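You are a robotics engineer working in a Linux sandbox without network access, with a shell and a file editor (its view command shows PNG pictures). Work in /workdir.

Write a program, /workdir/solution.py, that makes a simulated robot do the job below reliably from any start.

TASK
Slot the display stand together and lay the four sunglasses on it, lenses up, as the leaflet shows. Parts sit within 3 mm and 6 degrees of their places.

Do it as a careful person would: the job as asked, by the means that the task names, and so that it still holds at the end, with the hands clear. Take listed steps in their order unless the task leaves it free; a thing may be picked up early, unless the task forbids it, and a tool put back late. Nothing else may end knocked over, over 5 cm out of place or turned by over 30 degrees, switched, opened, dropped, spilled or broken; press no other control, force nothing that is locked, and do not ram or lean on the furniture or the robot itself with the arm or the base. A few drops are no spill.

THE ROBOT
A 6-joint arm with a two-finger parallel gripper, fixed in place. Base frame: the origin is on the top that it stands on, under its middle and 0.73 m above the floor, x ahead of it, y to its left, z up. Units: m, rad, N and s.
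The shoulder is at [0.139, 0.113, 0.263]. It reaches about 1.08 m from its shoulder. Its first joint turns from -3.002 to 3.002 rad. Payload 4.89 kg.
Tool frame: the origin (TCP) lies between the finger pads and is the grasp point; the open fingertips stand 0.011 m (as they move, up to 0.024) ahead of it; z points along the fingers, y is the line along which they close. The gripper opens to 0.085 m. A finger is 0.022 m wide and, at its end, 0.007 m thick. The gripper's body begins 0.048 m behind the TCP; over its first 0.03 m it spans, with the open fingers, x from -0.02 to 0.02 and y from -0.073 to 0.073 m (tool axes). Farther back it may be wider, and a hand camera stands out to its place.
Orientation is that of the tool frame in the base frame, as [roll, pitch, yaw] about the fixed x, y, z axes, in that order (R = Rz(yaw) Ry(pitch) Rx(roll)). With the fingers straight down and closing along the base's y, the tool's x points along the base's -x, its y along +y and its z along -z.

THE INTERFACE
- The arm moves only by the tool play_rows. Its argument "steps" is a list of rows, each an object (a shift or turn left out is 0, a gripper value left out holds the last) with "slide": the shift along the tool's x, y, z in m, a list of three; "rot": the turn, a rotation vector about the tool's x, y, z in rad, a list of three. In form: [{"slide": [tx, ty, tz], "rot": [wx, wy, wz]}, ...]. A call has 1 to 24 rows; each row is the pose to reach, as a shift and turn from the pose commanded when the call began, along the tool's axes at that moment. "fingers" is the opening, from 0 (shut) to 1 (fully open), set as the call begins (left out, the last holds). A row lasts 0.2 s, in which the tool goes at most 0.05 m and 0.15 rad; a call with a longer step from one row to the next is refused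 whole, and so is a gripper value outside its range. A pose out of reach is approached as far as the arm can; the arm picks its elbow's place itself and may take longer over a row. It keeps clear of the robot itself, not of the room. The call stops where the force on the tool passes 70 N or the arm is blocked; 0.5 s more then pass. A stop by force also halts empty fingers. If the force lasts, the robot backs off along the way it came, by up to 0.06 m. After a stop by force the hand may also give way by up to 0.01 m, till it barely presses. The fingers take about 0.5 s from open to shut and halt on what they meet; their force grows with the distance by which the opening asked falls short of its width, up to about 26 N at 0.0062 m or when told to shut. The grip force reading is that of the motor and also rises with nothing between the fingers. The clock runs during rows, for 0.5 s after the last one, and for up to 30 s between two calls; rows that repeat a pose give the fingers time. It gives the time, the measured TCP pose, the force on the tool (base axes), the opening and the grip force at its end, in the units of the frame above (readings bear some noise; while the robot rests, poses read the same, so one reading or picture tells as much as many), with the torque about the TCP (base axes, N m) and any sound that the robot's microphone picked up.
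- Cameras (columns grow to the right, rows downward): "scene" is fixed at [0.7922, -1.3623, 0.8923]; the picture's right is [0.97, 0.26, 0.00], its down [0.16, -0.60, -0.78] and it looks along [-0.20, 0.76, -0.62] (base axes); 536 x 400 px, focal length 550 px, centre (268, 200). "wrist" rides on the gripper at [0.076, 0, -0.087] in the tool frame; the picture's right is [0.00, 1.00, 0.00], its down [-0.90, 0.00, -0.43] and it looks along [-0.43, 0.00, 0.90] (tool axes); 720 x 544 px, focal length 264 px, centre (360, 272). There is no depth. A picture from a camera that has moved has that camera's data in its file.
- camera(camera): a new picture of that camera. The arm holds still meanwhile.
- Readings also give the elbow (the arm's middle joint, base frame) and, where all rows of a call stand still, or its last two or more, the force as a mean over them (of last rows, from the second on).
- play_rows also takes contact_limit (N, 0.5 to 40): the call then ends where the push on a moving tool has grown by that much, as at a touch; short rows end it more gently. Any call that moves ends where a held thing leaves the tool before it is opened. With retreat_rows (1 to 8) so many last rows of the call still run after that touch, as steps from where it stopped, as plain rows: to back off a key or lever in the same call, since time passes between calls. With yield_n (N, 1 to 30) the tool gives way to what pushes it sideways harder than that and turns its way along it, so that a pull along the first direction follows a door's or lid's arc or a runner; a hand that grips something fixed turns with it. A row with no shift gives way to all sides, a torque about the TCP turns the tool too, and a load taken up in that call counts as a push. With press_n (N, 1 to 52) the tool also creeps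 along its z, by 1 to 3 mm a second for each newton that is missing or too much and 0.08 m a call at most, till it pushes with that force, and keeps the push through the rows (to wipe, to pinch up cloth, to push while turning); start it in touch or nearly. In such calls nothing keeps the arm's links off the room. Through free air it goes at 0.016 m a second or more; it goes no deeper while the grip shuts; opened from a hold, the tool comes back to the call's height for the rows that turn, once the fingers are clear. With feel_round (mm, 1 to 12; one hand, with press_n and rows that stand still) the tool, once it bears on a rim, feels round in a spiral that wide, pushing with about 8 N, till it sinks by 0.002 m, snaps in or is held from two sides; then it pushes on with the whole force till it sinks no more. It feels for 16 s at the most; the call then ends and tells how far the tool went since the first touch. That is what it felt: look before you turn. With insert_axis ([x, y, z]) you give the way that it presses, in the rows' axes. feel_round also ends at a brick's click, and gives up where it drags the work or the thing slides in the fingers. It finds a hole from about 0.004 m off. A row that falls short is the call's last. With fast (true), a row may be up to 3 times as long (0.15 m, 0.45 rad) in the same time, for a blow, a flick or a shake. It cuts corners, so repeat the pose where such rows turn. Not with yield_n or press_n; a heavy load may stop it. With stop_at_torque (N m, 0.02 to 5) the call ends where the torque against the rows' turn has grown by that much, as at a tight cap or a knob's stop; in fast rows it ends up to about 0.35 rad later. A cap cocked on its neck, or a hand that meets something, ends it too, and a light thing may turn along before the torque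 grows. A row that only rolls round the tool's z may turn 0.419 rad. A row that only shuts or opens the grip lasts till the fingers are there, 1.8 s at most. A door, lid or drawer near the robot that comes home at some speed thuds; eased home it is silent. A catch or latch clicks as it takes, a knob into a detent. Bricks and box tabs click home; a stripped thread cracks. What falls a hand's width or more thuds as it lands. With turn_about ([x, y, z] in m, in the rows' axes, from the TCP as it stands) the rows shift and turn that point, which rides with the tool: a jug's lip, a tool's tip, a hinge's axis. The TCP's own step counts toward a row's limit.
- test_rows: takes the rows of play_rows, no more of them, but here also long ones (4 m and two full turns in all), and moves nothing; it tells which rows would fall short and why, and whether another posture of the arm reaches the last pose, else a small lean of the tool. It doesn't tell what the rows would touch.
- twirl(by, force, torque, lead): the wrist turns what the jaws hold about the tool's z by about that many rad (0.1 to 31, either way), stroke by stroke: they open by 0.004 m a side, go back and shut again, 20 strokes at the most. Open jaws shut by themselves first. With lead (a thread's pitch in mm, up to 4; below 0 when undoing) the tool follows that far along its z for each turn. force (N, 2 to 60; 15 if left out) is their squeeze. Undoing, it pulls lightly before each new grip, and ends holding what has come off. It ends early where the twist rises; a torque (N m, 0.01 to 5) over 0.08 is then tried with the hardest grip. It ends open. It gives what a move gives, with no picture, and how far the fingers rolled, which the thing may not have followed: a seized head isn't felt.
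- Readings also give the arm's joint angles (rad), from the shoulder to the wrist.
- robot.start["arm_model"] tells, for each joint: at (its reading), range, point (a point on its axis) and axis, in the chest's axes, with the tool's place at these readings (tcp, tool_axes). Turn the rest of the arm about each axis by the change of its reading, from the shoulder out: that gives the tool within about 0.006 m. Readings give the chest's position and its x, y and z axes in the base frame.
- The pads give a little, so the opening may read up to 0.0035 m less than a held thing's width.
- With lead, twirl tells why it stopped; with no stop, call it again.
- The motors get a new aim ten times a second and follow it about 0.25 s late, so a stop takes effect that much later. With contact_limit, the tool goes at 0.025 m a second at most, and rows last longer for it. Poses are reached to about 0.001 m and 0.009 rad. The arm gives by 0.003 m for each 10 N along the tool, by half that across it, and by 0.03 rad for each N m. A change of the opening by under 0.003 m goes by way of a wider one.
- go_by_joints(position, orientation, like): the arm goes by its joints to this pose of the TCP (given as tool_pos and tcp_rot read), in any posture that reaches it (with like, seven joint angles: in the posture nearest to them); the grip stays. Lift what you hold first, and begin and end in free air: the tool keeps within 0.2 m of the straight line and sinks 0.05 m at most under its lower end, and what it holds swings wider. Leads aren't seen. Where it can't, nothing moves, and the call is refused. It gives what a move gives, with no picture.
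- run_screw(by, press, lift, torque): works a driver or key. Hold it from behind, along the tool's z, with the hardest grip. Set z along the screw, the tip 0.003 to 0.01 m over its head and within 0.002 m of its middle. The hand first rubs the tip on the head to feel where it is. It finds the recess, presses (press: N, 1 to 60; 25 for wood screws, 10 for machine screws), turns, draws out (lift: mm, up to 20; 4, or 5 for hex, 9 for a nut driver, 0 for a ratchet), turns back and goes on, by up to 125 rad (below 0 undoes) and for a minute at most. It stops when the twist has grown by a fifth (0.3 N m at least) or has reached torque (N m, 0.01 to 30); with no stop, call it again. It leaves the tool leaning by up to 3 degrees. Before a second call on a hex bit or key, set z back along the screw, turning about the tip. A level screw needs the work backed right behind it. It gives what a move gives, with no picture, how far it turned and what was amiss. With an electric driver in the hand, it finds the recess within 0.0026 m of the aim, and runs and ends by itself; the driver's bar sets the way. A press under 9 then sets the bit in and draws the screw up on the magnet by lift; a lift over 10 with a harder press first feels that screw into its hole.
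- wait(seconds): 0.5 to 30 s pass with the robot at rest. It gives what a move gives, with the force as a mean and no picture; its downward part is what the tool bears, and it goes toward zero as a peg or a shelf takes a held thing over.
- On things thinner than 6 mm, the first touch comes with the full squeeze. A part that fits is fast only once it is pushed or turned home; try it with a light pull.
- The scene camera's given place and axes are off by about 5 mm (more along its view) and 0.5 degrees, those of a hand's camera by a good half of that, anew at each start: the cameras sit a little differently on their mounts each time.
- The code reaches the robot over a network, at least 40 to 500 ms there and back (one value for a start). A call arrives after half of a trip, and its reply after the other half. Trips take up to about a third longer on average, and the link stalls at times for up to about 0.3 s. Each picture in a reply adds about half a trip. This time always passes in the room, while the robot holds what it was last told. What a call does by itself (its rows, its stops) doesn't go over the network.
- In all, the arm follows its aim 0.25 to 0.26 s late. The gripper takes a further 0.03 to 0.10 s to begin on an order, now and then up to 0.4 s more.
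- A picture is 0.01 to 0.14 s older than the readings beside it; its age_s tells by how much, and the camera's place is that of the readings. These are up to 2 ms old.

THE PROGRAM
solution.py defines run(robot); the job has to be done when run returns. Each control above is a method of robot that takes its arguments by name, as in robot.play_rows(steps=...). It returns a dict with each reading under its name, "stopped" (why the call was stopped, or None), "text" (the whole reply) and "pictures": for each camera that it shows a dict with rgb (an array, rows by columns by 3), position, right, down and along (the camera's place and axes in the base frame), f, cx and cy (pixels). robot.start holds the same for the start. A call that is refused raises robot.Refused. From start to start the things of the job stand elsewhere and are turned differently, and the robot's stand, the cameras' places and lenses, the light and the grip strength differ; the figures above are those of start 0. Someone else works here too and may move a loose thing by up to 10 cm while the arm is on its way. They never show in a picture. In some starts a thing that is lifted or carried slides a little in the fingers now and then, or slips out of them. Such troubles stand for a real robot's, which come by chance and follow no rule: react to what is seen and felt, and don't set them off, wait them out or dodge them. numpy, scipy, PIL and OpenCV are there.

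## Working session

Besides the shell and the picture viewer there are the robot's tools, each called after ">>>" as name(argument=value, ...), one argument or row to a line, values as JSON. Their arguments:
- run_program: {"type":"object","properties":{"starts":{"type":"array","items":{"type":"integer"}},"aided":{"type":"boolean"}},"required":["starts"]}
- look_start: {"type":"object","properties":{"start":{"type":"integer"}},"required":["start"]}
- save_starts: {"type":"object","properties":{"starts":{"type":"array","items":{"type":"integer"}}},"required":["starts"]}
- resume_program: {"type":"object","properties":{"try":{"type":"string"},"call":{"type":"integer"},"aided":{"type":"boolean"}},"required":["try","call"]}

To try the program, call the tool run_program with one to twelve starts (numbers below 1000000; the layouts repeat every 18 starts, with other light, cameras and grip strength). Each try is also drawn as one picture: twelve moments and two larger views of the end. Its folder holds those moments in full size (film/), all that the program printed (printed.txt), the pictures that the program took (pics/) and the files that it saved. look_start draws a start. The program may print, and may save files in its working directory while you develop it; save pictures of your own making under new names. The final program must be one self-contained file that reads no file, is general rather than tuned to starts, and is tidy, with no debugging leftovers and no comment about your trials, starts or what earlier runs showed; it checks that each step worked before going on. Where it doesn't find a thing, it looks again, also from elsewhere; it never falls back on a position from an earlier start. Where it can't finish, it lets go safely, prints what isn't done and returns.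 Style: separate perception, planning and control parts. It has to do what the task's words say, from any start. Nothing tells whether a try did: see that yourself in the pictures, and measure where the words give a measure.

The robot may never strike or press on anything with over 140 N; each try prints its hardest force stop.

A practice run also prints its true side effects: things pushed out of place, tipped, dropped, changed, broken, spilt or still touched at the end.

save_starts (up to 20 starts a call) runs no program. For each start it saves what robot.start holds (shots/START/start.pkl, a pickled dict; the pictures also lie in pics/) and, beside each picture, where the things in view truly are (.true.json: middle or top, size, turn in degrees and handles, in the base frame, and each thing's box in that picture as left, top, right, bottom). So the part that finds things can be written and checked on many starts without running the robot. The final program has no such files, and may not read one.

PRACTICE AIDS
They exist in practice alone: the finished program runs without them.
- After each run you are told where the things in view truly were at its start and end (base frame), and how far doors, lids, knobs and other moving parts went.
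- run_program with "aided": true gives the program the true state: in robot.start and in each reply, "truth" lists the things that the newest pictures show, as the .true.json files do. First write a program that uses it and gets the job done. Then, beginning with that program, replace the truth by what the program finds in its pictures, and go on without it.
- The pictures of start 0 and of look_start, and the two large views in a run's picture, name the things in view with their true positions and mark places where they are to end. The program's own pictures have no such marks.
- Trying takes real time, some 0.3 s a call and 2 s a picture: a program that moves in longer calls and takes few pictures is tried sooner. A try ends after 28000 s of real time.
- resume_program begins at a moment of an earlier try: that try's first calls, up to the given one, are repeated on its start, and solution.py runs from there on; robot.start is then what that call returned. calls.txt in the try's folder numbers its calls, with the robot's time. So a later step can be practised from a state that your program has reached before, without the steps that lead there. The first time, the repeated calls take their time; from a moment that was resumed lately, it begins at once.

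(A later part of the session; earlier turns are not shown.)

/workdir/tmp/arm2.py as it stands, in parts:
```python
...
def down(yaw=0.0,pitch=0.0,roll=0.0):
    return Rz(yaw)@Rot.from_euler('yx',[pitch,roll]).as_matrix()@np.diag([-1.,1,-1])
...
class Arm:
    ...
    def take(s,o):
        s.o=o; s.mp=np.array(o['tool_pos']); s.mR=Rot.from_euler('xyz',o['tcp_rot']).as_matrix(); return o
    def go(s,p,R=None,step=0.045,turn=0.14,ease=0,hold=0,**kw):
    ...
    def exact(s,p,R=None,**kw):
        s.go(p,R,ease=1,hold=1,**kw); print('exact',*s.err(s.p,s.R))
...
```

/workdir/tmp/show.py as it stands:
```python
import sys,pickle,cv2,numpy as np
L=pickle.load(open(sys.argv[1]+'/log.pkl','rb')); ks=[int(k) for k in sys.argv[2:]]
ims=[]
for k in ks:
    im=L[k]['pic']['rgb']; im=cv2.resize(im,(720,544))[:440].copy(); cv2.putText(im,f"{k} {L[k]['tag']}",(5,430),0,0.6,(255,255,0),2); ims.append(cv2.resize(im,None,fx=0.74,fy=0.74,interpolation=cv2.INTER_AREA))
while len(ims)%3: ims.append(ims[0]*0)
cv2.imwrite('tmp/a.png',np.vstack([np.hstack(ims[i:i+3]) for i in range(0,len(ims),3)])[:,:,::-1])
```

View /workdir/start0/pics/000_scene.png

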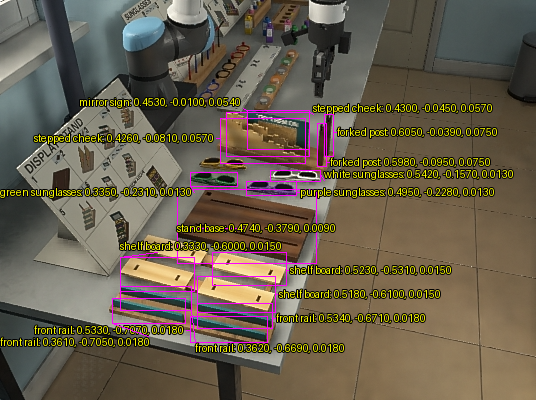

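View /workdir/start0/pics/000_wrist.png

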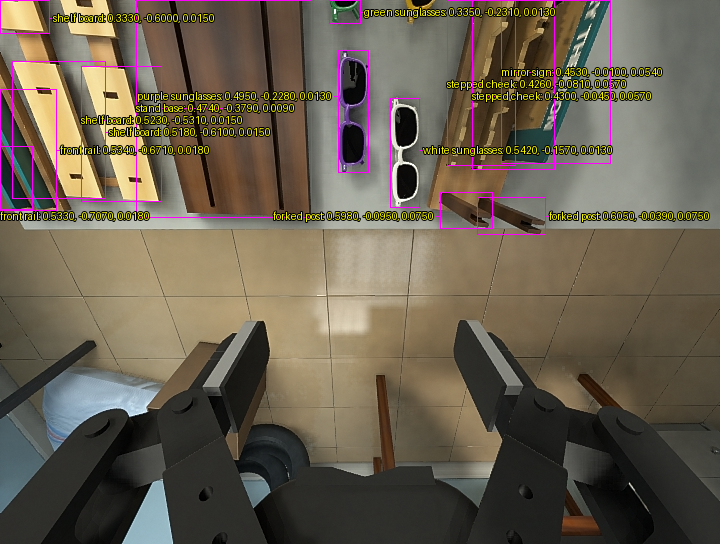

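```bash
cd /workdir; ls runs/003_start0/pics | head -80; cat shots/0/pics/*wrist.true.json 2>/dev/null | head -c 3000; ls shots/0 shots/0/pics; cat runs/009_start0/printed.txt | head -80
```

```text
000_scene.json
000_scene.png
000_wrist.json
000_wrist.png
004_wrist.json
004_wrist.png
006_wrist.json
006_wrist.png
009_wrist.json
009_wrist.png
011_wrist.json
011_wrist.png
013_wrist.json
013_wrist.png
016_wrist.json
016_wrist.png
018_wrist.json
018_wrist.png
020_wrist.json
020_wrist.png
023_wrist.json
023_wrist.png
027_wrist.json
027_wrist.png
029_wrist.json
029_wrist.png
032_wrist.json
032_wrist.png
034_wrist.json
034_wrist.png
036_wrist.json
036_wrist.png
039_wrist.json
039_wrist.png
042_wrist.json
042_wrist.png
045_wrist.json
045_wrist.png
047_wrist.json
047_wrist.png
049_wrist.json
049_wrist.png
{"time_s": 0.0, "things": [{"name": "stand base", "centre": [0.474, -0.379, 0.009], "size": [0.18, 0.296, 0.018], "yaw": 88.0, "tilt": 0, "foot_top_z": [0.0, 0.018], "box": [136, 0, 311, 217]}, {"name": "stepped cheek", "centre": [0.426, -0.081, 0.057], "size": [0.006, 0.256, 0.106], "yaw": 83.0, "tilt": 0, "foot_top_z": [0.004, 0.11], "box": [447, 0, 515, 165]}, {"name": "forked post", "centre": [0.598, -0.095, 0.075], "size": [0.014, 0.014, 0.145], "yaw": 83.0, "tilt": 0, "foot_top_z": [0.002, 0.147], "box": [440, 192, 492, 228]}, {"name": "stepped cheek", "centre": [0.43, -0.045, 0.057], "size": [0.006, 0.256, 0.106], "yaw": 83.0, "tilt": 0, "foot_top_z": [0.004, 0.11], "box": [472, 0, 554, 169]}, {"name": "forked post", "centre": [0.605, -0.039, 0.075], "size": [0.014, 0.014, 0.145], "yaw": 83.0, "tilt": 0, "foot_top_z": [0.002, 0.147], "box": [477, 197, 545, 234]}, {"name": "mirror sign", "centre": [0.453, -0.01, 0.054], "size": [0.19, 0.004, 0.1], "yaw": 173.0, "tilt": 2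, "foot_top_z": [0.004, 0.104], "box": [501, 0, 610, 163]}, {"name": "front rail", "centre": [0.533, -0.707, 0.018], "size": [0.156, 0.006, 0.028], "yaw": 180.0, "tilt": 0, "foot_top_z": [0.004, 0.032], "box": [0, 146, 32, 209]}, {"name": "shelf board", "centre": [0.518, -0.61, 0.015], "size": [0.156, 0.05, 0.006], "yaw": 177.0, "tilt": 0, "foot_top_z": [0.012, 0.018], "box": [12, 61, 105, 198]}, {"name": "white sunglasses", "centre": [0.542, -0.157, 0.013], "size": [0.137, 0.035, 0.016], "yaw": -176.0, "tilt": 5, "foot_top_z": [0.0, 0.026], "box": [390, 98, 419, 207]}, {"name": "front rail", "centre": [0.361, -0.705, 0.018], "size": [0.156, 0.006, 0.028], "yaw": 180.0, "tilt": 0, "foot_top_z": [0.004, 0.032]}, {"name": "shelf board", "centre": [0.333, -0.6, 0.015], "size": [0.156, 0.05, 0.006], "yaw": 177.0, "tilt": 0, "foot_top_z": [0.012, 0.018], "box": [0, 0, 49, 33]}, {"name": "green sunglasses", "centre": [0.335, -0.231, 0.013], "size": [0.137, 0.035, 0.016], "yaw": 175.0, "tilt": 5, "foot_top_z": [0.0, 0.026], "box": [329, 0, 360, 23]}, {"name": "front rail", "centre": [0.534, -0.671, 0.018], "size": [0.156, 0.006, 0.028], "yaw": 180.0, "tilt": 0, "foot_top_z": [0.004, 0.032], "box": [0, 89, 56, 210]}, {"name": "shelf board", "centre": [0.523, -0.531, 0.015], "size": [0.156, 0.05, 0.006], "yaw": 177.0, "tilt": 0, "foot_top_z": [0.012, 0.018], "box": [81, 66, 161, 201]}, {"name": "purple sunglasses", "centre": [0.495, -0.228, 0.013], "size": [0.137, 0.035, 0.016], "yaw": 178.0, "tilt": 5, "foot_top_z": [0.0, 0.026], "box": [338, 50, 368, 172]}, {"name": "front rail", "centre": [0.362, -0.669, 0.018], "size": [0.156, 0.006, 0.028], "yaw": 180.0, "tilt": 0, "foot_top_z": [0.004, 0.032]}]}shots/0:
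pics
start.pkl

shots/0/pics:
000_scene.json
000_scene.png
000_scene.true.json
000_wrist.json
000_wrist.png
000_wrist.true.json
exact [ 1.29 -0.58  0.3 ] [-3.18  3.43 -1.09]
grip 0 0.0058 25.1 [-0.4, -0.4, 0.4] [0.01, 0.11, 0.02]
exact [-0.32 -0.41  0.3 ] [-1.52  2.05  1.21]
  up [ 456.6 -429.   110.3] err [-0.32 -0.51  0.3 ] [-1.52  2.05  1.21] [-0.3, -0.2, -0.1] [0.02, 0.02, 0.01] 0.0058  []
feel 0 0 start [ 0.68 -0.21 17.8 ] [-1.52  2.05  1.21] end [-2.22  1.29 -0.9 ] [  5.5   -2.25 -19.79] t 18.5
    [ 454.7 -427.2   87.1] err [0. 0. 0.] [0. 0. 0.] [4.6, 0.6, 5.0] [0.08, 0.03, 0.38] 0.0066  ['the tool went since the first touch: [-0.0027, 0.0013, -0.0014]']
  up [ 454.  -426.6  106.3] err [-0.7  0.6 -3.7] [ 0. -0.  9.] [-0.2, 0.1, -0.9] [0.0, 0.03, 0.02] 0.006  []
feel 1.5 0 start [-0.32  0.59 15.4 ] [-3.69 -2.88  6.2 ] end [-1.32  3.99 -1.3 ] [-24.32   7.89  -0.71] t 7.8
    [ 455.6 -424.5   86.7] err [0. 0. 0.] [0. 0. 0.] [0.4, 0.1, 0.8] [0.03, 0.0, 0.0] 0.006 stopped in row 2: it sank and bears agai ['the tool went since the first touch: [-0.0012, 0.0035, -0.0143]', 'stopped in row 2: it sank and bears again, or is held from two sides; the commanded pose is now the measured one']
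  up [ 454.6 -424.3  110.7] err [-1.   0.2  0.7] [0. 0. 0.] [-0.3, 0.7, -0.5] [0.0, -0.02, 0.01] 0.006  []
feel 0 1.5 start [-0.62  1.19 17.6 ] [-3.59  0.13  0.21] end [0.18 1.29 4.2 ] [  7.44 -30.31  -4.66] t 3.8
    [ 457.1 -427.2   92.2] err [0. 0. 0.] [0. 0. 0.] [1.0, -0.4, 0.1] [0.03, 0.06, -0.02] 0.006 stopped in row 2: it sank and bears agai ['the tool went since the first touch: [0.0003, -0.0003, -0.008]', 'stopped in row 2: it sank and bears again, or is held from two sides; the commanded pose is now the measured one']
  up [ 457.1 -427.1  110. ] err [0.  0.1 0. ] [-0.04 -1.    0.  ] [-0.6, 0.0, -1.1] [0.03, 0.01, 0.03] 0.006  []
feel -1 -1 start [-1.12 -0.81 18.7 ] [ 1.36 -6.06 -4.79] end [-0.72  2.39 -1.8 ] [-6.07 14.24 -2.75] t 8.9
    [ 456.2 -426.1   86.2] err [0. 0. 0.] [0. 0. 0.] [0.1, -0.2, 0.9] [-0.03, -0.12, -0.02] 0.006 stopped in row 2: it sank and bears agai ['the tool went since the first touch: [0.0001, 0.0037, -0.0157]', 'stopped in row 2: it sank and bears again, or is held from two sides; the commanded pose is now the measured one']
  up [ 455.  -426.4  109.4] err [-1.2 -0.3 -0.6] [0. 0. 0.] [-0.9, 0.3, -0.5] [0.0, 0.0, -0.01] 0.006  []
feel 0 0 start [ 0.18  0.49 17.4 ] [-1.52  2.06 -1.79] end [ 0.08  2.69 -2.1 ] [-6.59  0.25 -2.79] t 7.5
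    [ 457.  -425.8   85.9] err [0. 0. 0.] [0. 0. 0.] [0.6, 1.1, 0.5] [0.02, 0.09, 0.09] 0.006 stopped in row 2: it sank and bears agai ['the tool went since the first touch: [-0.0008, 0.0027, -0.0142]', 'stopped in row 2: it sank and bears again, or is held from two sides; the commanded pose is now the measured one']
grip 0.022 0.022 0.1 [-0.8, -0.2, -0.2] [0.0, 0.01, 0.03]
exact [ 0.25  0.01 -1.2 ] [ 0.16 -2.04  3.91]
grip 0 0.0061 24.4 [-0.1, -0.4, 1.5] [0.0, 0.04, -0.05]
exact [ 0.   -0.15 -1.1 ] [ 3.48 -3.13 -2.79]
  up [ 460.5 -328.6  108.9] err [ 0.   -0.05 -1.1 ] [ 3.48 -3.13 -2.79] [-0.1, 0.1, -1.4] [0.01, 0.01, 0.02] 0.0061  []
yield 0 1 start [ 0.2   2.25 17.5 ] [ 3.48 -3.13 -2.79] end [-0.8   1.65  4.5 ] [  6.79 -22.26  -0.71] t 3.2
    [ 459.7 -326.9   92.5] err [0. 0. 0.] [0. 0. 0.] [-0.7, -0.1, 0.5] [-0.02, 0.0, 0.01] 0.0061 stopped in row 13: the force on the tool []
  up [ 459.1 -327.1  110. ] err [-0.6 -0.2  0. ] [-2.03 -0.93 -0.04] [-0.1, 0.8, 0.0] [-0.01, -0.02, 0.04] 0.0061  []
press 0 1 start [ 0.3   0.75 18.  ] [ 0.52 -2.02 -1.79] end [-0.7   1.35  4.1 ] [ 10.06 -14.38  -2.72] t 3.1
    [ 459.8 -327.2   92.1] err [0. 0. 0.] [0. 0. 0.] [0.5, -1.0, 4.6] [-0.04, 0.0, 0.01] 0.0061  []
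  up [ 460.2 -326.8  107.2] err [ 0.4  0.4 -2.8] [4.07 1.84 0.05] [-0.7, -0.5, -0.8] [-0.04, 0.04, -0.01] 0.0061  []
press 1 0 start [ 1.7   0.55 16.6 ] [ 0.67  1.98 -2.79] end [ 3.5   0.15 12.6 ] [-1.25  9.05 -4.79] t 3.1
    [ 464.  -328.4  100.6] err [0. 0. 0.] [0. 0. 0.] [1.2, -0.5, 5.7] [-0.02, 0.12, -0.06] 0.0061  []
  up [ 464.1 -329.   108.6] err [ 0.1 -0.6 -1.4] [ 0.98 -5.04  0.99] [0.0, 0.7, -0.6] [0.01, -0.02, -0.02] 0.0061  []
plain 0 1 start [ 0.5   1.15 15.3 ] [ 3.45 -4.12  3.21] end [ 0.6   0.55 12.4 ] [ 1.45 -4.05  3.21] t 1.9
    [ 461.1 -328.   100.4] err [ 0.56 -0.45  0.  ] [ 1.45 -4.05  3.21] [0.8, -0.4, 2.9] [0.06, 0.28, -0.02] 0.0061 stopped in row 6: the force on the tool  []
  up [ 460.4 -328.8  110.4] err [-0.14 -1.25  0.4 ] [ 3.42 -5.12  3.22] [-0.9, 0.9, -1.1] [-0.01, 0.01, 0.03] 0.0061  []
plain 1 0 start [ 0.8   0.55 18.3 ] [ 3.45 -4.12  3.21] end [ 0.8   0.05 12.4 ] [ 3.45 -4.12  3.21] t 2.1
    [ 461.3 -328.5  100.4] err [-0.2   0.09  0.  ] [ 3.45 -4.12  3.21] [-0.6, -0.6, 0.8] [-0.01, -0.3, 0.02] 0.0061 stopped in row 7: the force on the tool  []
  up [ 461.3 -328.2  110.2] err [-0.2   0.39  0.2 ] [ 3.42 -5.12  3.22] [0.5, -0.1, -1.3] [0.0, 0.01, 0.03] 0.0061  []
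feel 0 0 start [-0.1   1.15 17.4 ] [ 3.45 -4.12  3.21] end [-0.9   3.65 -1.8 ] [-15.77  -4.42  -2.83] t 8.8
    [ 459.6 -324.9   86.2] err [0. 0. 0.] [0. 0. 0.] [-0.1, -0.1, 0.1] [0.01, -0.08, 0.02] 0.0061 stopped in row 2: it sank and bears agai ['the tool went since the first touch: [-0.0011, 0.0026, -0.0142]', 'stopped in row 2: it sank and bears again, or is held from two sides; the commanded pose is now the measured one']
grip 0.022 0.0221 0.0 [-0.4, 0.7, -0.2] [-0.01, 0.03, 0.01]
exact [-0.1 -0.2 -0.2] [ 1.57 -2.02 -3.89]
grip 0 0.0058 25.2 [-0.2, 0.4, -0.3] [0.01, -0.02, 0.05]
exact [ 0.2  -0.85 -0.4 ] [-0.06 -1.59 -1.  ]
  up [ 479.3 -379.5  129.3] err [ 0.1  -0.25 -0.7 ] [-0.06 -1.59 -1.  ] [-1.0, -0.7, 0.7] [0.0, -0.04, 0.01] 0.0058  []
feel 0 0 start [ 0.3  -1.15 18.4 ] [-0.06 -1.59 -1.  ] end [-0.8  -2.55  6.7 ] [-4.94  1.77 -1.  ] t 4.1
    [ 478.4 -381.8  114.7] err [0. 0. 0.] [0. 0. 0.] [-0.1, 0.1, 0.3] [0.03, 0.0, -0.02] 0.0058 stopped in row 2: it sank and bears agai ['the tool went since the first touch: [-0.0012, -0.0008, -0.007]', 'stopped in row 2: it sank and bears again, or is held from two sides; the commanded pose is now the measured one']
  up [ 479.1 -380.4  130.1] err [0.7 1.4 0.1] [0. 0. 0.] [0.6, -0.4, -0.1] [-0.02, 0.01, 0.03] 0.0058  []
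feel 1.5 0 start [ 1.5   0.05 17.7 ] [-4.94  1.77 -1.  ] end [-0.5   0.25 -0.4 ] [-4.98  0.77 -1.  ] t 4.6
    [ 478.7 -379.   107.6] err [0. 0. 0.] [0. 0. 0.] [0.4, -1.3, 0.3] [-0.05, 0.01, 0.01] 0.0058 stopped in row 2: it sank and bears agai ['the tool went since the first touch: [-0.0017, 0.0005, -0.0139]', 'stopped in row 2: it sank and bears again, or is held from two sides; the commanded pose is now the measured one']
  up [ 478.  -378.8  130.2] err [-0.7  0.2  0.2] [0. 0. 0.] [-0.3, -0.4, -0.6] [0.0, -0.02, 0.03] 0.0058  []
feel 0 1.5 start [ 0.5   1.35 18.5 ] [-4.98  0.77 -1.  ] end [-1.5   1.75 -0.6 ] [-0.02 -0.41 -3.  ] t 4.8
    [ 477.7 -377.5  107.4] err [0. 0. 0.] [0. 0. 0.] [0.5, 0.7, 0.0] [-0.01, 0.0, 0.02] 0.0058 stopped in row 2: it sank and bears agai ['the tool went since the first touch: [-0.002, 0.0009, -0.007]', 'stopped in row 2: it sank and bears again, or is held from two sides; the commanded pose is now the measured one']
  up [ 477.4 -377.7  130.5] err [-0.3 -0.2  0.5] [0. 0. 0.] [0.1, 0.0, -0.7] [0.02, -0.01, -0.04] 0.0058  []
feel -1 -1 start [-2.   -0.65 18.3 ] [-0.02 -0.41 -3.  ] end [-6.5  -0.15  6.2 ] [ -7.27  -6.3  -10.97] t 10.1
    [ 472.7 -379.4  114.2] err [0. 0. 0.] [0. 0. 0.] [1.5, -0.1, 0.2] [-0.04, -0.06, 0.07] 0.0058 stopped in row 2: it sank and bears agai ['the tool went since the first touch: [-0.0049, 0.0011, -0.0003]', 'stopped in row 2: it sank and bears again, or is held from two sides; the commanded pose is now the measured one']
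  up [ 472.4 -379.1  129.3] err [-0.3  0.3 -0.7] [0. 0. 0.] [0.1, 0.1, 0.3] [-0.01, 0.04, -0.02] 0.0058  []
press 1 0 start [ 1.2  -0.35 18.2 ] [ 1.86 -3.66 -3.  ] end [ 1.3  -0.75 13.1 ] [-4.79  5.78 -3.01] t 3.1
    [ 480.5 -380.   121.1] err [0. 0. 0.] [0. 0. 0.] [-0.4, 0.1, 9.8] [-0.12, 0.02, 0.03] 0.0058  []
  up [ 479.8 -379.5  126.8] err [-0.7  0.5 -3.2] [ 7.07  1.72 -1.  ] [0.8, 0.2, 0.6] [0.0, 0.01, -0.02] 0.0058  []
press 0 1 start [ 0.2   2.05 15.  ] [ 5.94 -1.82 -3.  ] end [0.2  1.45 6.2 ] [-3.13 -3.48 -3.99] t 3.0
    [ 479.4 -377.8  114.2] err [0. 0. 0.] [0. 0. 0.] [-2.3, 0.5, 10.6] [0.08, 0.06, -0.01] 0.0058  []
  up [ 479.4 -377.9  126.6] err [ 0.  -0.1 -3.4] [0. 0. 0.] [-0.2, -0.8, -0.3] [-0.01, 0.01, -0.01] 0.0058  []
plain 1 0 start [ 0.2  -0.15 14.5 ] [-2.05 -1.52  4.01] end [ 0.2   0.15 13.2 ] [-2.05 -1.52  4.01] t 1.9
    [ 479.4 -379.1  121.2] err [-0.8   0.19  0.  ] [-2.05 -1.52  4.01] [0.0, -0.2, 2.0] [-0.02, 0.01, -0.01] 0.0058 stopped in row 6: the force on the tool  []
  up [ 480.1 -378.2  129.2] err [-0.1   1.09 -0.8 ] [-2.12 -3.52  4.01] [-0.1, 0.1, -1.0] [0.03, 0.01, 0.0] 0.0058  []
feel 0 0 start [-1.1   0.45 17.2 ] [-2.05 -1.52  4.01] end [-5.   -2.95  4.8 ] [ -3.93   1.75 -10.  ] t 14.3
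    [ 474.2 -382.2  112.8] err [0. 0. 0.] [0. 0. 0.] [-0.1, 0.2, 0.7] [-0.01, -0.01, 0.02] 0.0058 stopped in row 2: it sank and bears agai ['the tool went since the first touch: [-0.004, -0.0033, -0.0081]', 'stopped in row 2: it sank and bears again, or is held from two sides; the commanded pose is now the measured one']
grip 0.022 0.022 0.1 [0.1, -0.7, -0.1] [0.03, 0.02, -0.03]
exact [ 0.3  0.1 -0.2] [ 1.58 -0.2   1.91]
grip 0 0.0142 25.4 [-0.1, 0.4, 0.4] [0.01, -0.03, 0.02]
exact [ 0.39 -0.52  0.7 ] [ 1.52 -2.06 -2.79]
  up [ 339.5 -446.8  171.7] err [ 0.39 -0.52  0.7 ] [ 1.52 -2.06 -2.79] [-0.4, -0.4, 0.1] [0.02, -0.04, 0.01] 0.0142  []
feel 0 0 start [-0.11  0.38 18.7 ] [ 1.52 -2.06 -2.79] end [-1.91 -0.42 11.7 ] [ -3.67  -1.85 -10.8 ] t 17.5
    [ 337.2 -446.7  160.7] err [0. 0. 0.] [0. 0. 0.] [0.4, 0.7, 9.2] [0.03, -0.14, 0.02] 0.0142  ['the tool went since the first touch: [-0.0021, -0.0004, -0.002]']
  up [ 335.5 -445.8  167.4] err [-1.7  0.9 -3.6] [9.26 1.61 8.01] [0.1, 0.2, -0.6] [-0.01, 0.0, 0.02] 0.0142  []
feel 1.5 0 start [ 0.19  0.48 14.2 ] [ 5.59 -0.18  6.21] end [-2.51 -0.42 10.2 ] [ 0.42 -6.01 13.21] t 17.3
    [ 336.6 -446.7  159.2] err [0. 0. 0.] [0. 0. 0.] [2.0, 0.2, 7.4] [0.05, -0.16, 0.01] 0.0142  ['the tool went since the first touch: [-0.0028, -0.0003, -0.0017]']
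  up [ 337.2 -445.4  166.8] err [ 0.6  1.3 -4.2] [-1.    8.02 -0.  ] [-0.2, 0.3, -0.2] [-0.03, 0.0, 0.01] 0.0142  []
feel 0 1.5 start [-0.51  0.98 14.3 ] [ 7.12 13.74 -4.84] end [-0.91  3.48  8.2 ] [-2.98 16.13 -4.76] t 17.5
```

```bash
cd /workdir; python -c "
import pickle
for r in ('006','008','009'):
    L=pickle.load(open(f'runs/{r}_start0/log.pkl','rb'))
    print(r,[(i,l['tag']) for i,l in enumerate(L)])
print(L[0]['o']['text']); print({k:(v if k!='rgb' else v.shape) for k,v in L[0]['pic'].items()})
S=pickle.load(open('shots/0/start.pkl','rb')); print(S.keys()); print(S['arm_model']); print(S['text'])
"; python tmp/show.py runs/008_start0 0 1 2 3 4 5 6 7 8
```

```text
006 [(0, 'precheek'), (1, 'held0'), (2, 'held1'), (3, 'held2'), (4, 'placed'), (5, 'precheek'), (6, 'held0'), (7, 'held1'), (8, 'held2'), (9, 'placed'), (10, 'prerail'), (11, 'rail held'), (12, 'show'), (13, 'rail over'), (14, 'placed'), (15, 'front')]
008 [(0, 'rail over'), (1, 'rail over'), (2, 'rail over'), (3, 'rail over'), (4, 'rails'), (5, 'board over'), (6, 'board laid'), (7, 'board slid'), (8, 'board over'), (9, 'board laid'), (10, 'board slid'), (11, 'board over'), (12, 'board laid'), (13, 'board slid'), (14, 'board over'), (15, 'board laid'), (16, 'board slid'), (17, 'boards'), (18, 'prepost'), (19, 'post over'), (20, 'prepost'), (21, 'post over'), (22, 'presign'), (23, 'sign'), (24, 'sign over'), (25, 'sign placed'), (26, 'glasses'), (27, 'preglass'), (28, 'gl0'), (29, 'gl1'), (30, 'gl2'), (31, 'gl3'), (32, 'preglass'), (33, 'gl0'), (34, 'gl1'), (35, 'gl2'), (36, 'gl3'), (37, 'preglass'), (38, 'gl0'), (39, 'gl1'), (40, 'gl2'), (41, 'gl3'), (42, 'preglass'), (43, 'gl0'), (44, 'gl1'), (45, 'gl2'), (46, 'gl3')]
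009 [(0, 'over'), (1, 'over'), (2, 'rail over'), (3, 'rail'), (4, 'post over'), (5, 'post'), (6, 'leaflet'), (7, 'leaflet')]
clock: 15.7
tool_pos: [0.4566, -0.4289, 0.1103]
tcp_rot: [-3.14, -0.002, 3.107]
force: [0.6, 0.0, -0.6]
ft_torque: [0.01, 0.0, -0.02]
gripper_width: 0.0058
grasp_force: 24.9
joint angles: [-1.054, 0.49, 0.0, 1.897, 2.388, 1.574, -1.019]
elbow: [0.1647, -0.1723, 0.6379]
joints allow a turn about the tool's z of: [4.014, -1.92]
chest position: [0.0001, 0.0001, 0.2629]
chest axes: [[1.0, 0.0, 0.0], [0.0, 1.0, 0.0], [0.0, 0.0, 1.0]]
{'position': array([ 0.3806, -0.4261,  0.1982]), 'right': array([ 0.0336,  0.9994, -0.0033]), 'down': array([ 0.9026, -0.029 ,  0.4294]), 'along': array([ 0.4291, -0.0175, -0.9031]), 'f': 264.4, 'cx': 360.0, 'cy': 272.0, 'age_s': 0.027, 'rgb': (544, 720, 3)}
dict_keys(['stopped', 'text', 'clock', 'tool_pos', 'tcp_rot', 'force', 'ft_torque', 'gripper_width', 'grasp_force', 'joint angles', 'elbow', 'chest position', 'chest axes', 'pictures', 'arm_model'])
{'at': [-0.60877, 0.23597, 0.0, 1.61722, 1.85319, 1.5708, -0.60825], 'range': [[-2.96706, 2.96706], [-1.65806, 1.95477], [0.0, 0.0], [0.03491, 2.86234], [-1.15192, 4.76475], [-2.96706, 2.96706], [-3.05433, 3.05433]], 'point': [[0.06, 0.0, 0.0], [0.1389, 0.1132, 0.0], [0.1389, 0.1132, 0.0], [0.1455, -0.0511, 0.4133], [0.4544, -0.2663, 0.304], [0.527, -0.1622, 0.304], [0.609, -0.2193, 0.204]], 'axis': [[0.0, 0.0, 1.0], [0.5718, 0.8204, 0.0], [0.0, 0.0, 0.0], [0.5718, 0.8204, 0.0], [-0.5718, -0.8204, 0.0], [-0.8204, 0.5718, 0.0], [0.0, 0.0, -1.0]], 'slides': [False, False, False, False, False, False, False], 'tcp': [0.609, -0.2193, 0.062], 'tool_axes': [[-1.0, 0.0005, 0.0], [0.0005, 1.0, 0.0], [0.0, 0.0, -1.0]]}
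clock: 0.0
tool_pos: [0.609, -0.2195, 0.3249]
tcp_rot: [3.141, 0.0, -3.142]
force: [-0.5, 0.0, 0.0]
ft_torque: [0.02, 0.02, 0.0]
gripper_width: 0.0851
grasp_force: 0.1
joint angles: [-0.609, 0.236, 0.0, 1.618, 1.854, 1.571, -0.607]
elbow: [0.1443, -0.0519, 0.6759]
chest position: [0.0001, 0.0001, 0.2629]
chest axes: [[1.0, -0.0002, 0.0], [0.0002, 1.0, 0.0], [0.0, 0.0, 1.0]]
```

View /workdir/tmp/a.png

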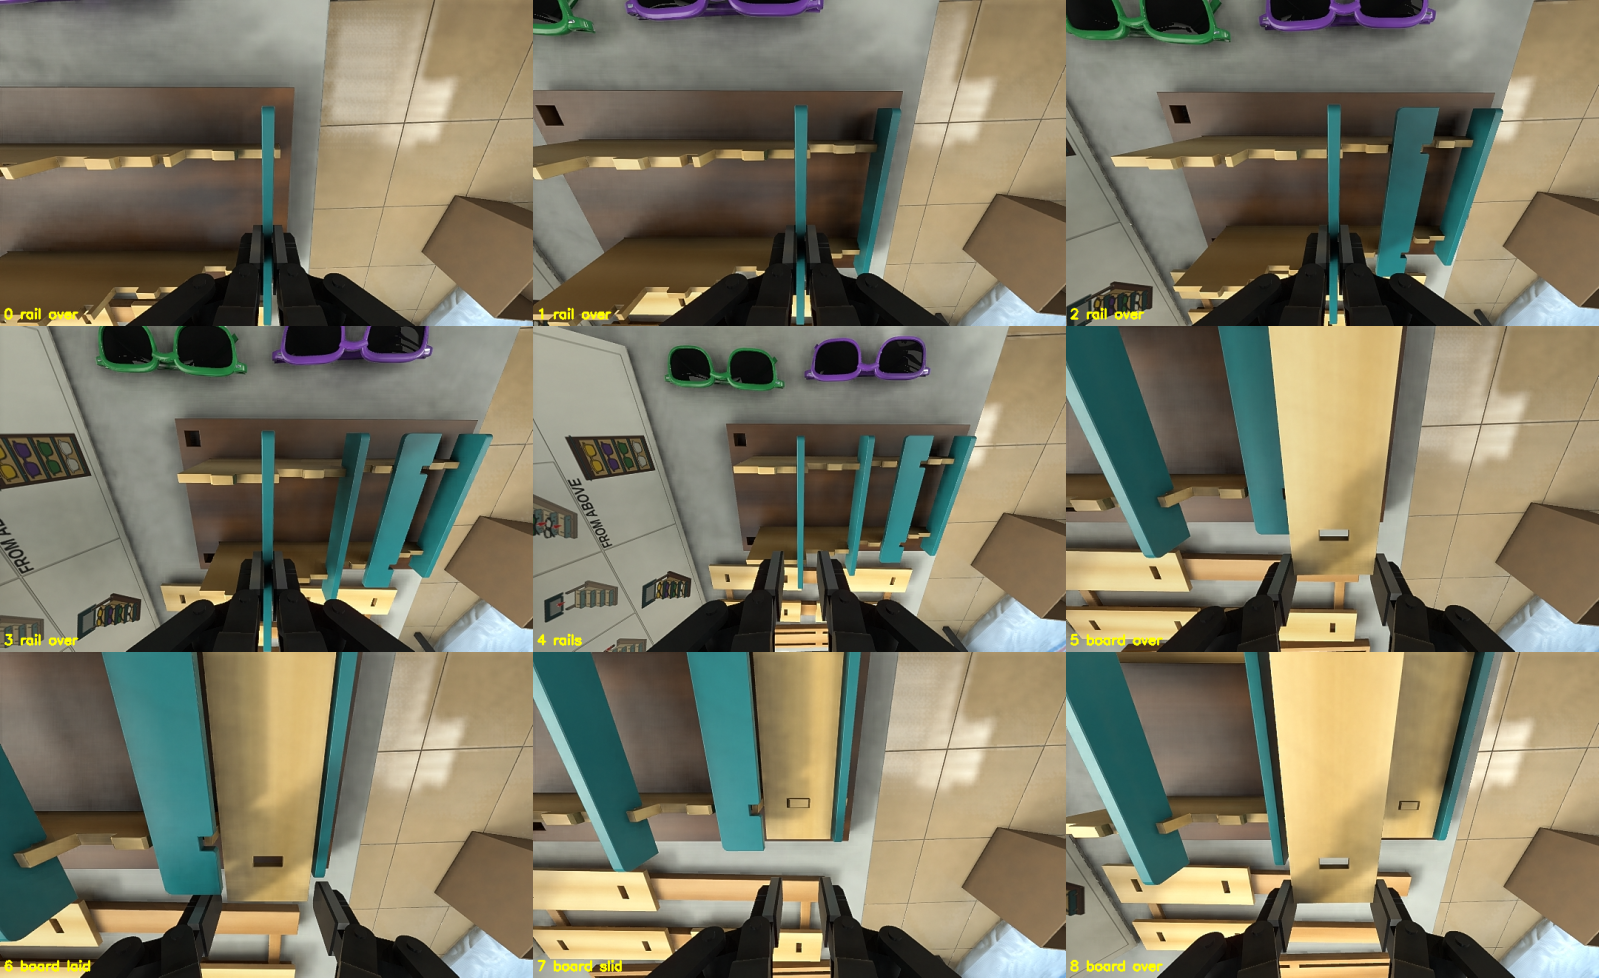

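```bash
cd /workdir; python tmp/show.py runs/008_start0 17 18 19 21 22 23 24 25 26 27 28 31; cp tmp/a.png tmp/b.png; python tmp/show.py runs/006_start0 0 1 2 3 4 8 9 10 12
```

```text
(no output)
```

View /workdir/tmp/b.png

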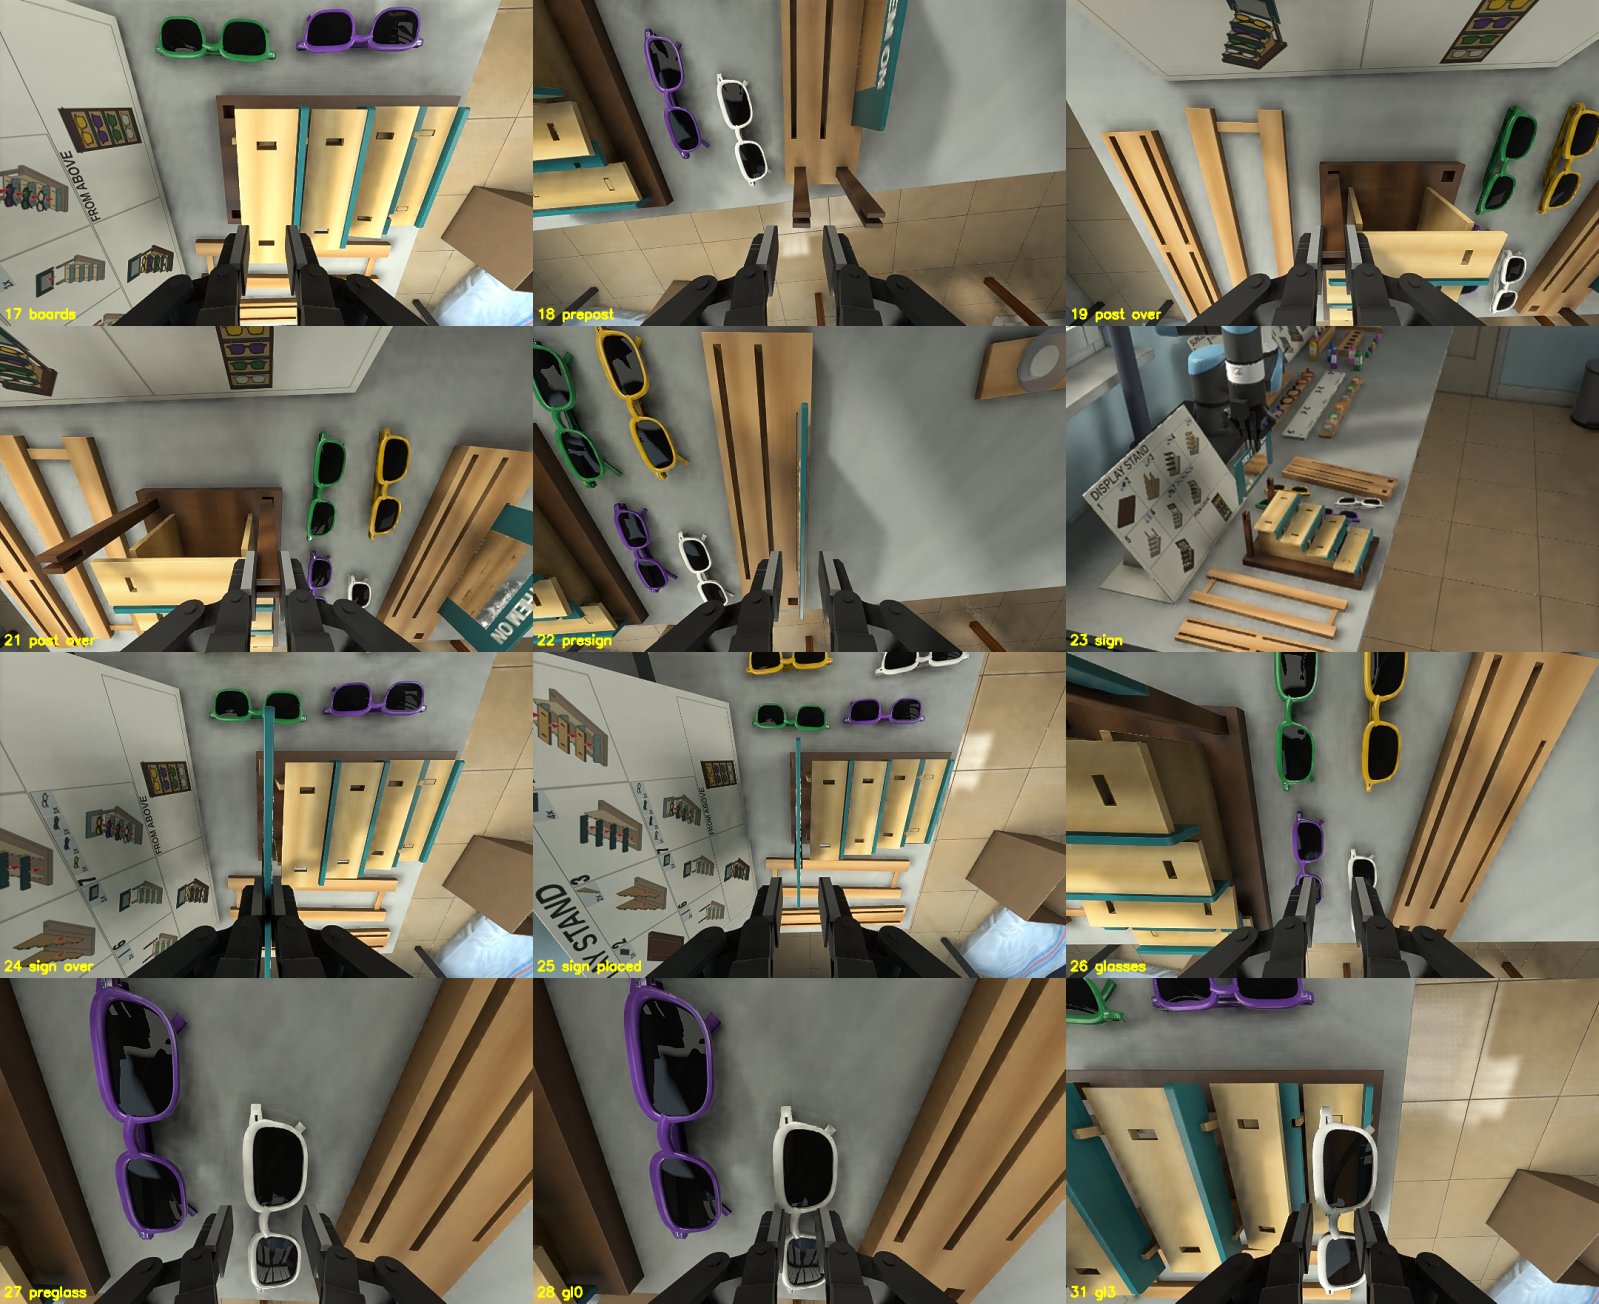

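View /workdir/tmp/a.png

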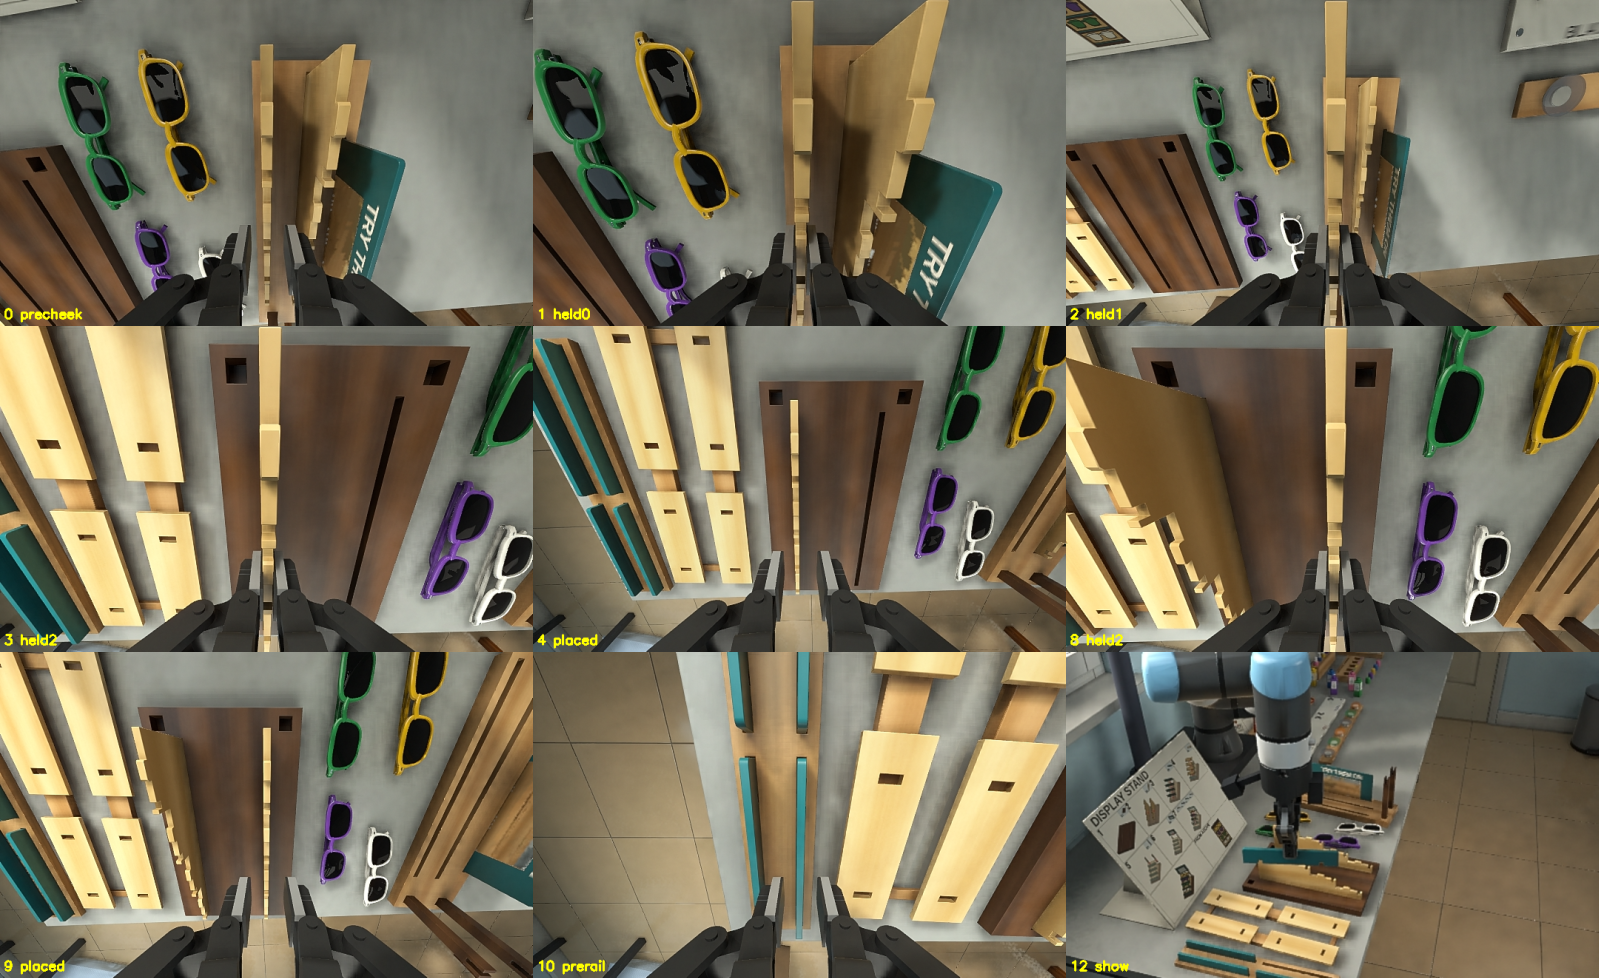

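```bash
cd /workdir; cp tmp/arm2.py solution.py; cat >> solution.py <<'E'
def run(robot):
    a=Arm(robot)
    a.go(a.p*[1,1,0]+Z*0.36)
    a.go([0.45,-0.3,0.25],down(0.1)); a.exact([0.45,-0.3,0.22],down(0.1))
    rng=np.random.default_rng(0)
    def step(d,w,n=2,**kw):
        p0,R0=a.mp.copy(),a.mR.copy()
        rows=[{'slide':list(np.array(d)*(i+1)/n/1000),'rot':list(np.array(w)*(i+1)/n/1000)} for i in range(n)]
        c=a.o['clock']
        o=a.take(robot.play_rows(steps=rows,**kw))
        print(kw,np.array(d),np.array(w),'->',R0.T@(a.mp-p0)*1000,Rot.from_matrix(R0.T@a.mR).as_rotvec()*1000,round(o['clock']-c,2),o['stopped'])
    for kw in ({},dict(yield_n=30),dict(yield_n=30,contact_limit=5),dict(contact_limit=5)):
        for d,w,n in (([0,.3,0],[0,0,0],2),([0,.3,0],[0,0,0],2),([0,.3,0],[0,0,0],2),([0,.3,0],[0,0,0],2),([.5,-.7,0],[0,0,2],2),([.5,-.7,0],[0,0,2],2),([.5,-.7,0],[0,0,2],2),([0,0,6],[0,0,0],6),([0,0,-6],[0,0,0],3),([0,0,6],[0,0,0],6),([0,0,-6],[0,0,0],3),([0,0,6],[0,0,0],6),([0.2,0.3,-6],[2,0,-3],3),([0,0,12],[0,0,0],6),([0,0,-12],[0,0,0],6),([0,0,0],[0,0,0],2)):
            step(d,w,n,**kw)
    print(a.o['text'])
E
python - <<'E'
import json,glob
for s in range(18):
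    T=json.load(open(f'/workdir/shots/{s}/pics/000_scene.true.json'))['things']
    b=[t for t in T if t['name']=='stand base'][0]
    print(s,b['centre'],b['yaw'],sorted(set(t['name'] for t in T)-{'stand base','stepped cheek','forked post','mirror sign','front rail','shelf board','white sunglasses','green sunglasses','purple sunglasses'}))
E
```

```text
0 [0.474, -0.379, 0.009] 88.0 []
1 [0.455, -0.432, 0.009] 89.0 []
2 [0.435, -0.34, 0.009] 89.0 []
3 [0.387, -0.429, 0.009] 94.0 []
4 [0.375, -0.38, 0.009] 86.0 []
5 [0.462, -0.434, 0.009] 94.0 []
6 [0.299, -0.426, 0.009] 95.0 []
7 [0.45, -0.432, 0.009] 93.0 []
8 [0.44, -0.44, 0.009] 90.0 []
9 [0.409, -0.434, 0.009] 87.0 []
10 [0.363, -0.394, 0.009] 91.0 []
11 [0.347, -0.384, 0.009] 92.0 []
12 [0.398, -0.443, 0.009] 88.0 []
13 [0.414, -0.426, 0.009] 86.0 []
14 [0.399, -0.421, 0.009] 91.0 []
15 [0.426, -0.436, 0.009] 89.0 []
16 [0.434, -0.446, 0.009] 91.0 []
17 [0.469, -0.431, 0.009] 84.0 []
```

>>> run_program(
  starts=[0],
  aided=true,
)

```text
start 0: the program ran to its end; ended at 94 s after 67 calls; force stops 0; side effects: none; picture: runs/010_start0/film.png
truly, at the start (base frame, m): stand base middle [0.474, -0.379, 0.009], turned 88.0 degrees; stepped cheek middle [0.426, -0.081, 0.057], turned 83.0 degrees; forked post middle [0.598, -0.095, 0.075], turned 83.0 degrees; stepped cheek middle [0.43, -0.045, 0.057], turned 83.0 degrees; forked post middle [0.605, -0.039, 0.075], turned 83.0 degrees; mirror sign middle [0.453, -0.01, 0.054], turned 173.0 degrees; front rail middle [0.533, -0.707, 0.018], turned 180.0 degrees; shelf board middle [0.518, -0.61, 0.015], turned 177.0 degrees; white sunglasses middle [0.542, -0.157, 0.013], turned -176.0 degrees; front rail middle [0.361, -0.705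, 0.018], turned 180.0 degrees; shelf board middle [0.333, -0.6, 0.015], turned 177.0 degrees; green sunglasses middle [0.335, -0.231, 0.013], turned 175.0 degrees; front rail middle [0.534, -0.671, 0.018], turned 180.0 degrees; shelf board middle [0.523, -0.531, 0.015], turned 177.0 degrees; purple sunglasses middle [0.495, -0.228, 0.013], turned 178.0 degrees; front rail middle [0.362, -0.669, 0.018], turned 180.0 degrees
truly, at the end (base frame, m): stand base middle [0.474, -0.379, 0.009], turned 88.0 degrees; stepped cheek middle [0.426, -0.081, 0.057], turned 83.0 degrees; forked post middle [0.598, -0.095, 0.075], turned 83.0 degrees; stepped cheek middle [0.43, -0.045, 0.057], turned 83.0 degrees; forked post middle [0.605, -0.039, 0.075], turned 83.0 degrees; mirror sign middle [0.453, -0.01, 0.054], turned 173.0 degrees; front rail middle [0.533, -0.707, 0.018], turned 180.0 degrees; shelf board middle [0.518, -0.61, 0.015], turned 177.0 degrees; white sunglasses middle [0.542, -0.157, 0.013], turned -176.0 degrees; front rail middle [0.361, -0.705, 0.018], turned 180.0 degrees; shelf board middle [0.333, -0.6, 0.015], turned 177.0 degrees; green sunglasses middle [0.335, -0.231, 0.013], turned 175.0 degrees; front rail middle [0.534, -0.671, 0.018], turned 180.0 degrees; shelf board middle [0.523, -0.531, 0.015], turned 177.0 degrees; purple sunglasses middle [0.495, -0.228, 0.013], turned 178.0 degrees; front rail middle [0.362, -0.669, 0.018], turned 180.0 degrees
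> [-0.38 -0.12  6.2 ] [0. 0. 0.] 1.9 None
{'yield_n': 30, 'contact_limit': 5} [ 0  0 -6] [0 0 0] -> [ 0.2 -0.1 -6.4] [0. 0. 0.] 1.3 None
{'yield_n': 30, 'contact_limit': 5} [0 0 6] [0 0 0] -> [-0.02  0.31  6.  ] [0. 0. 0.] 2.0 None
{'yield_n': 30, 'contact_limit': 5} [ 0.2  0.3 -6. ] [ 2  0 -3] -> [-0.31 -0.04 -5.3 ] [0. 0. 0.] 1.3 None
{'yield_n': 30, 'contact_limit': 5} [ 0  0 12] [0 0 0] -> [ 1.08  0.53 11.7 ] [-0.   -0.01 -2.  ] 1.9 None
{'yield_n': 30, 'contact_limit': 5} [  0   0 -12] [0 0 0] -> [ -0.15   0.26 -12.5 ] [0.   0.01 2.  ] 1.9 None
{'yield_n': 30, 'contact_limit': 5} [0 0 0] [0 0 0] -> [-0.09 -0.11  0.1 ] [0. 0. 0.] 1.0 None
{'contact_limit': 5} [0.  0.3 0. ] [0 0 0] -> [0. 0. 0.] [0. 0. 0.] 1.2 None
{'contact_limit': 5} [0.  0.3 0. ] [0 0 0] -> [-1.12  0.2   0.3 ] [ 0.    2.   -0.01] 1.1 None
{'contact_limit': 5} [0.  0.3 0. ] [0 0 0] -> [ 0.1   0.01 -0.  ] [-0.   -2.    0.01] 1.0 None
{'contact_limit': 5} [0.  0.3 0. ] [0 0 0] -> [0. 0. 0.] [0. 0. 0.] 1.1 None
{'contact_limit': 5} [ 0.5 -0.7  0. ] [0 0 2] -> [0. 0. 0.] [0. 0. 0.] 1.1 None
{'contact_limit': 5} [ 0.5 -0.7  0. ] [0 0 2] -> [ 0.91 -1.22  0.  ] [0. 0. 0.] 1.1 None
{'contact_limit': 5} [ 0.5 -0.7  0. ] [0 0 2] -> [ 1.24 -0.39 -0.6 ] [6.01 0.04 7.  ] 1.1 None
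{'contact_limit': 5} [0 0 6] [0 0 0] -> [ 0.22 -0.03  6.4 ] [-2.   -0.02 -2.  ] 1.9 None
{'contact_limit': 5} [ 0  0 -6] [0 0 0] -> [-0.74  0.3  -5.3 ] [0. 0. 0.] 1.3 None
{'contact_limit': 5} [0 0 6] [0 0 0] -> [ 0.83 -0.19  5.7 ] [0. 0. 0.] 1.9 None
{'contact_limit': 5} [ 0  0 -6] [0 0 0] -> [ 1.19 -0.04 -6.9 ] [ 0.   -1.    0.01] 1.3 None
{'contact_limit': 5} [0 0 6] [0 0 0] -> [-1.3   0.23  6.8 ] [-0.    1.   -0.01] 1.9 None
{'contact_limit': 5} [ 0.2  0.3 -6. ] [ 2  0 -3] -> [ 0.07  0.17 -6.4 ] [0. 0. 0.] 1.3 None
{'contact_limit': 5} [ 0  0 12] [0 0 0] -> [-0.25 -0.24 12.7 ] [0. 0. 0.] 2.0 None
{'contact_limit': 5} [  0   0 -12] [0 0 0] -> [ -0.73   1.16 -12.31] [0. 0. 0.] 1.9 None
{'contact_limit': 5} [0 0 0] [0 0 0] -> [ 0.11 -0.09  0.  ] [0. 0. 0.] 1.1 None
clock: 93.5
tool_pos: [0.4443, -0.3022, 0.2202]
tcp_rot: [-3.135, 0.002, -3.056]
force: [0.8, 0.3, 0.3]
mean force: [0.04, 0.03, -0.06]
ft_torque: [-0.01, 0.02, 0.01]
gripper_width: 0.0851
grasp_force: 0.0
joint angles: [-0.942, 0.11, 0.0, 2.068, 2.185, 1.573, -1.028]
elbow: [0.0939, -0.0358, 0.685]
joints allow a turn about the tool's z of: [4.014, -1.92]
chest position: [0.0001, 0.0001, 0.2629]
chest axes: [[1.0, 0.0, 0.0], [0.0, 1.0, 0.0], [0.0, 0.0, 1.0]]
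```

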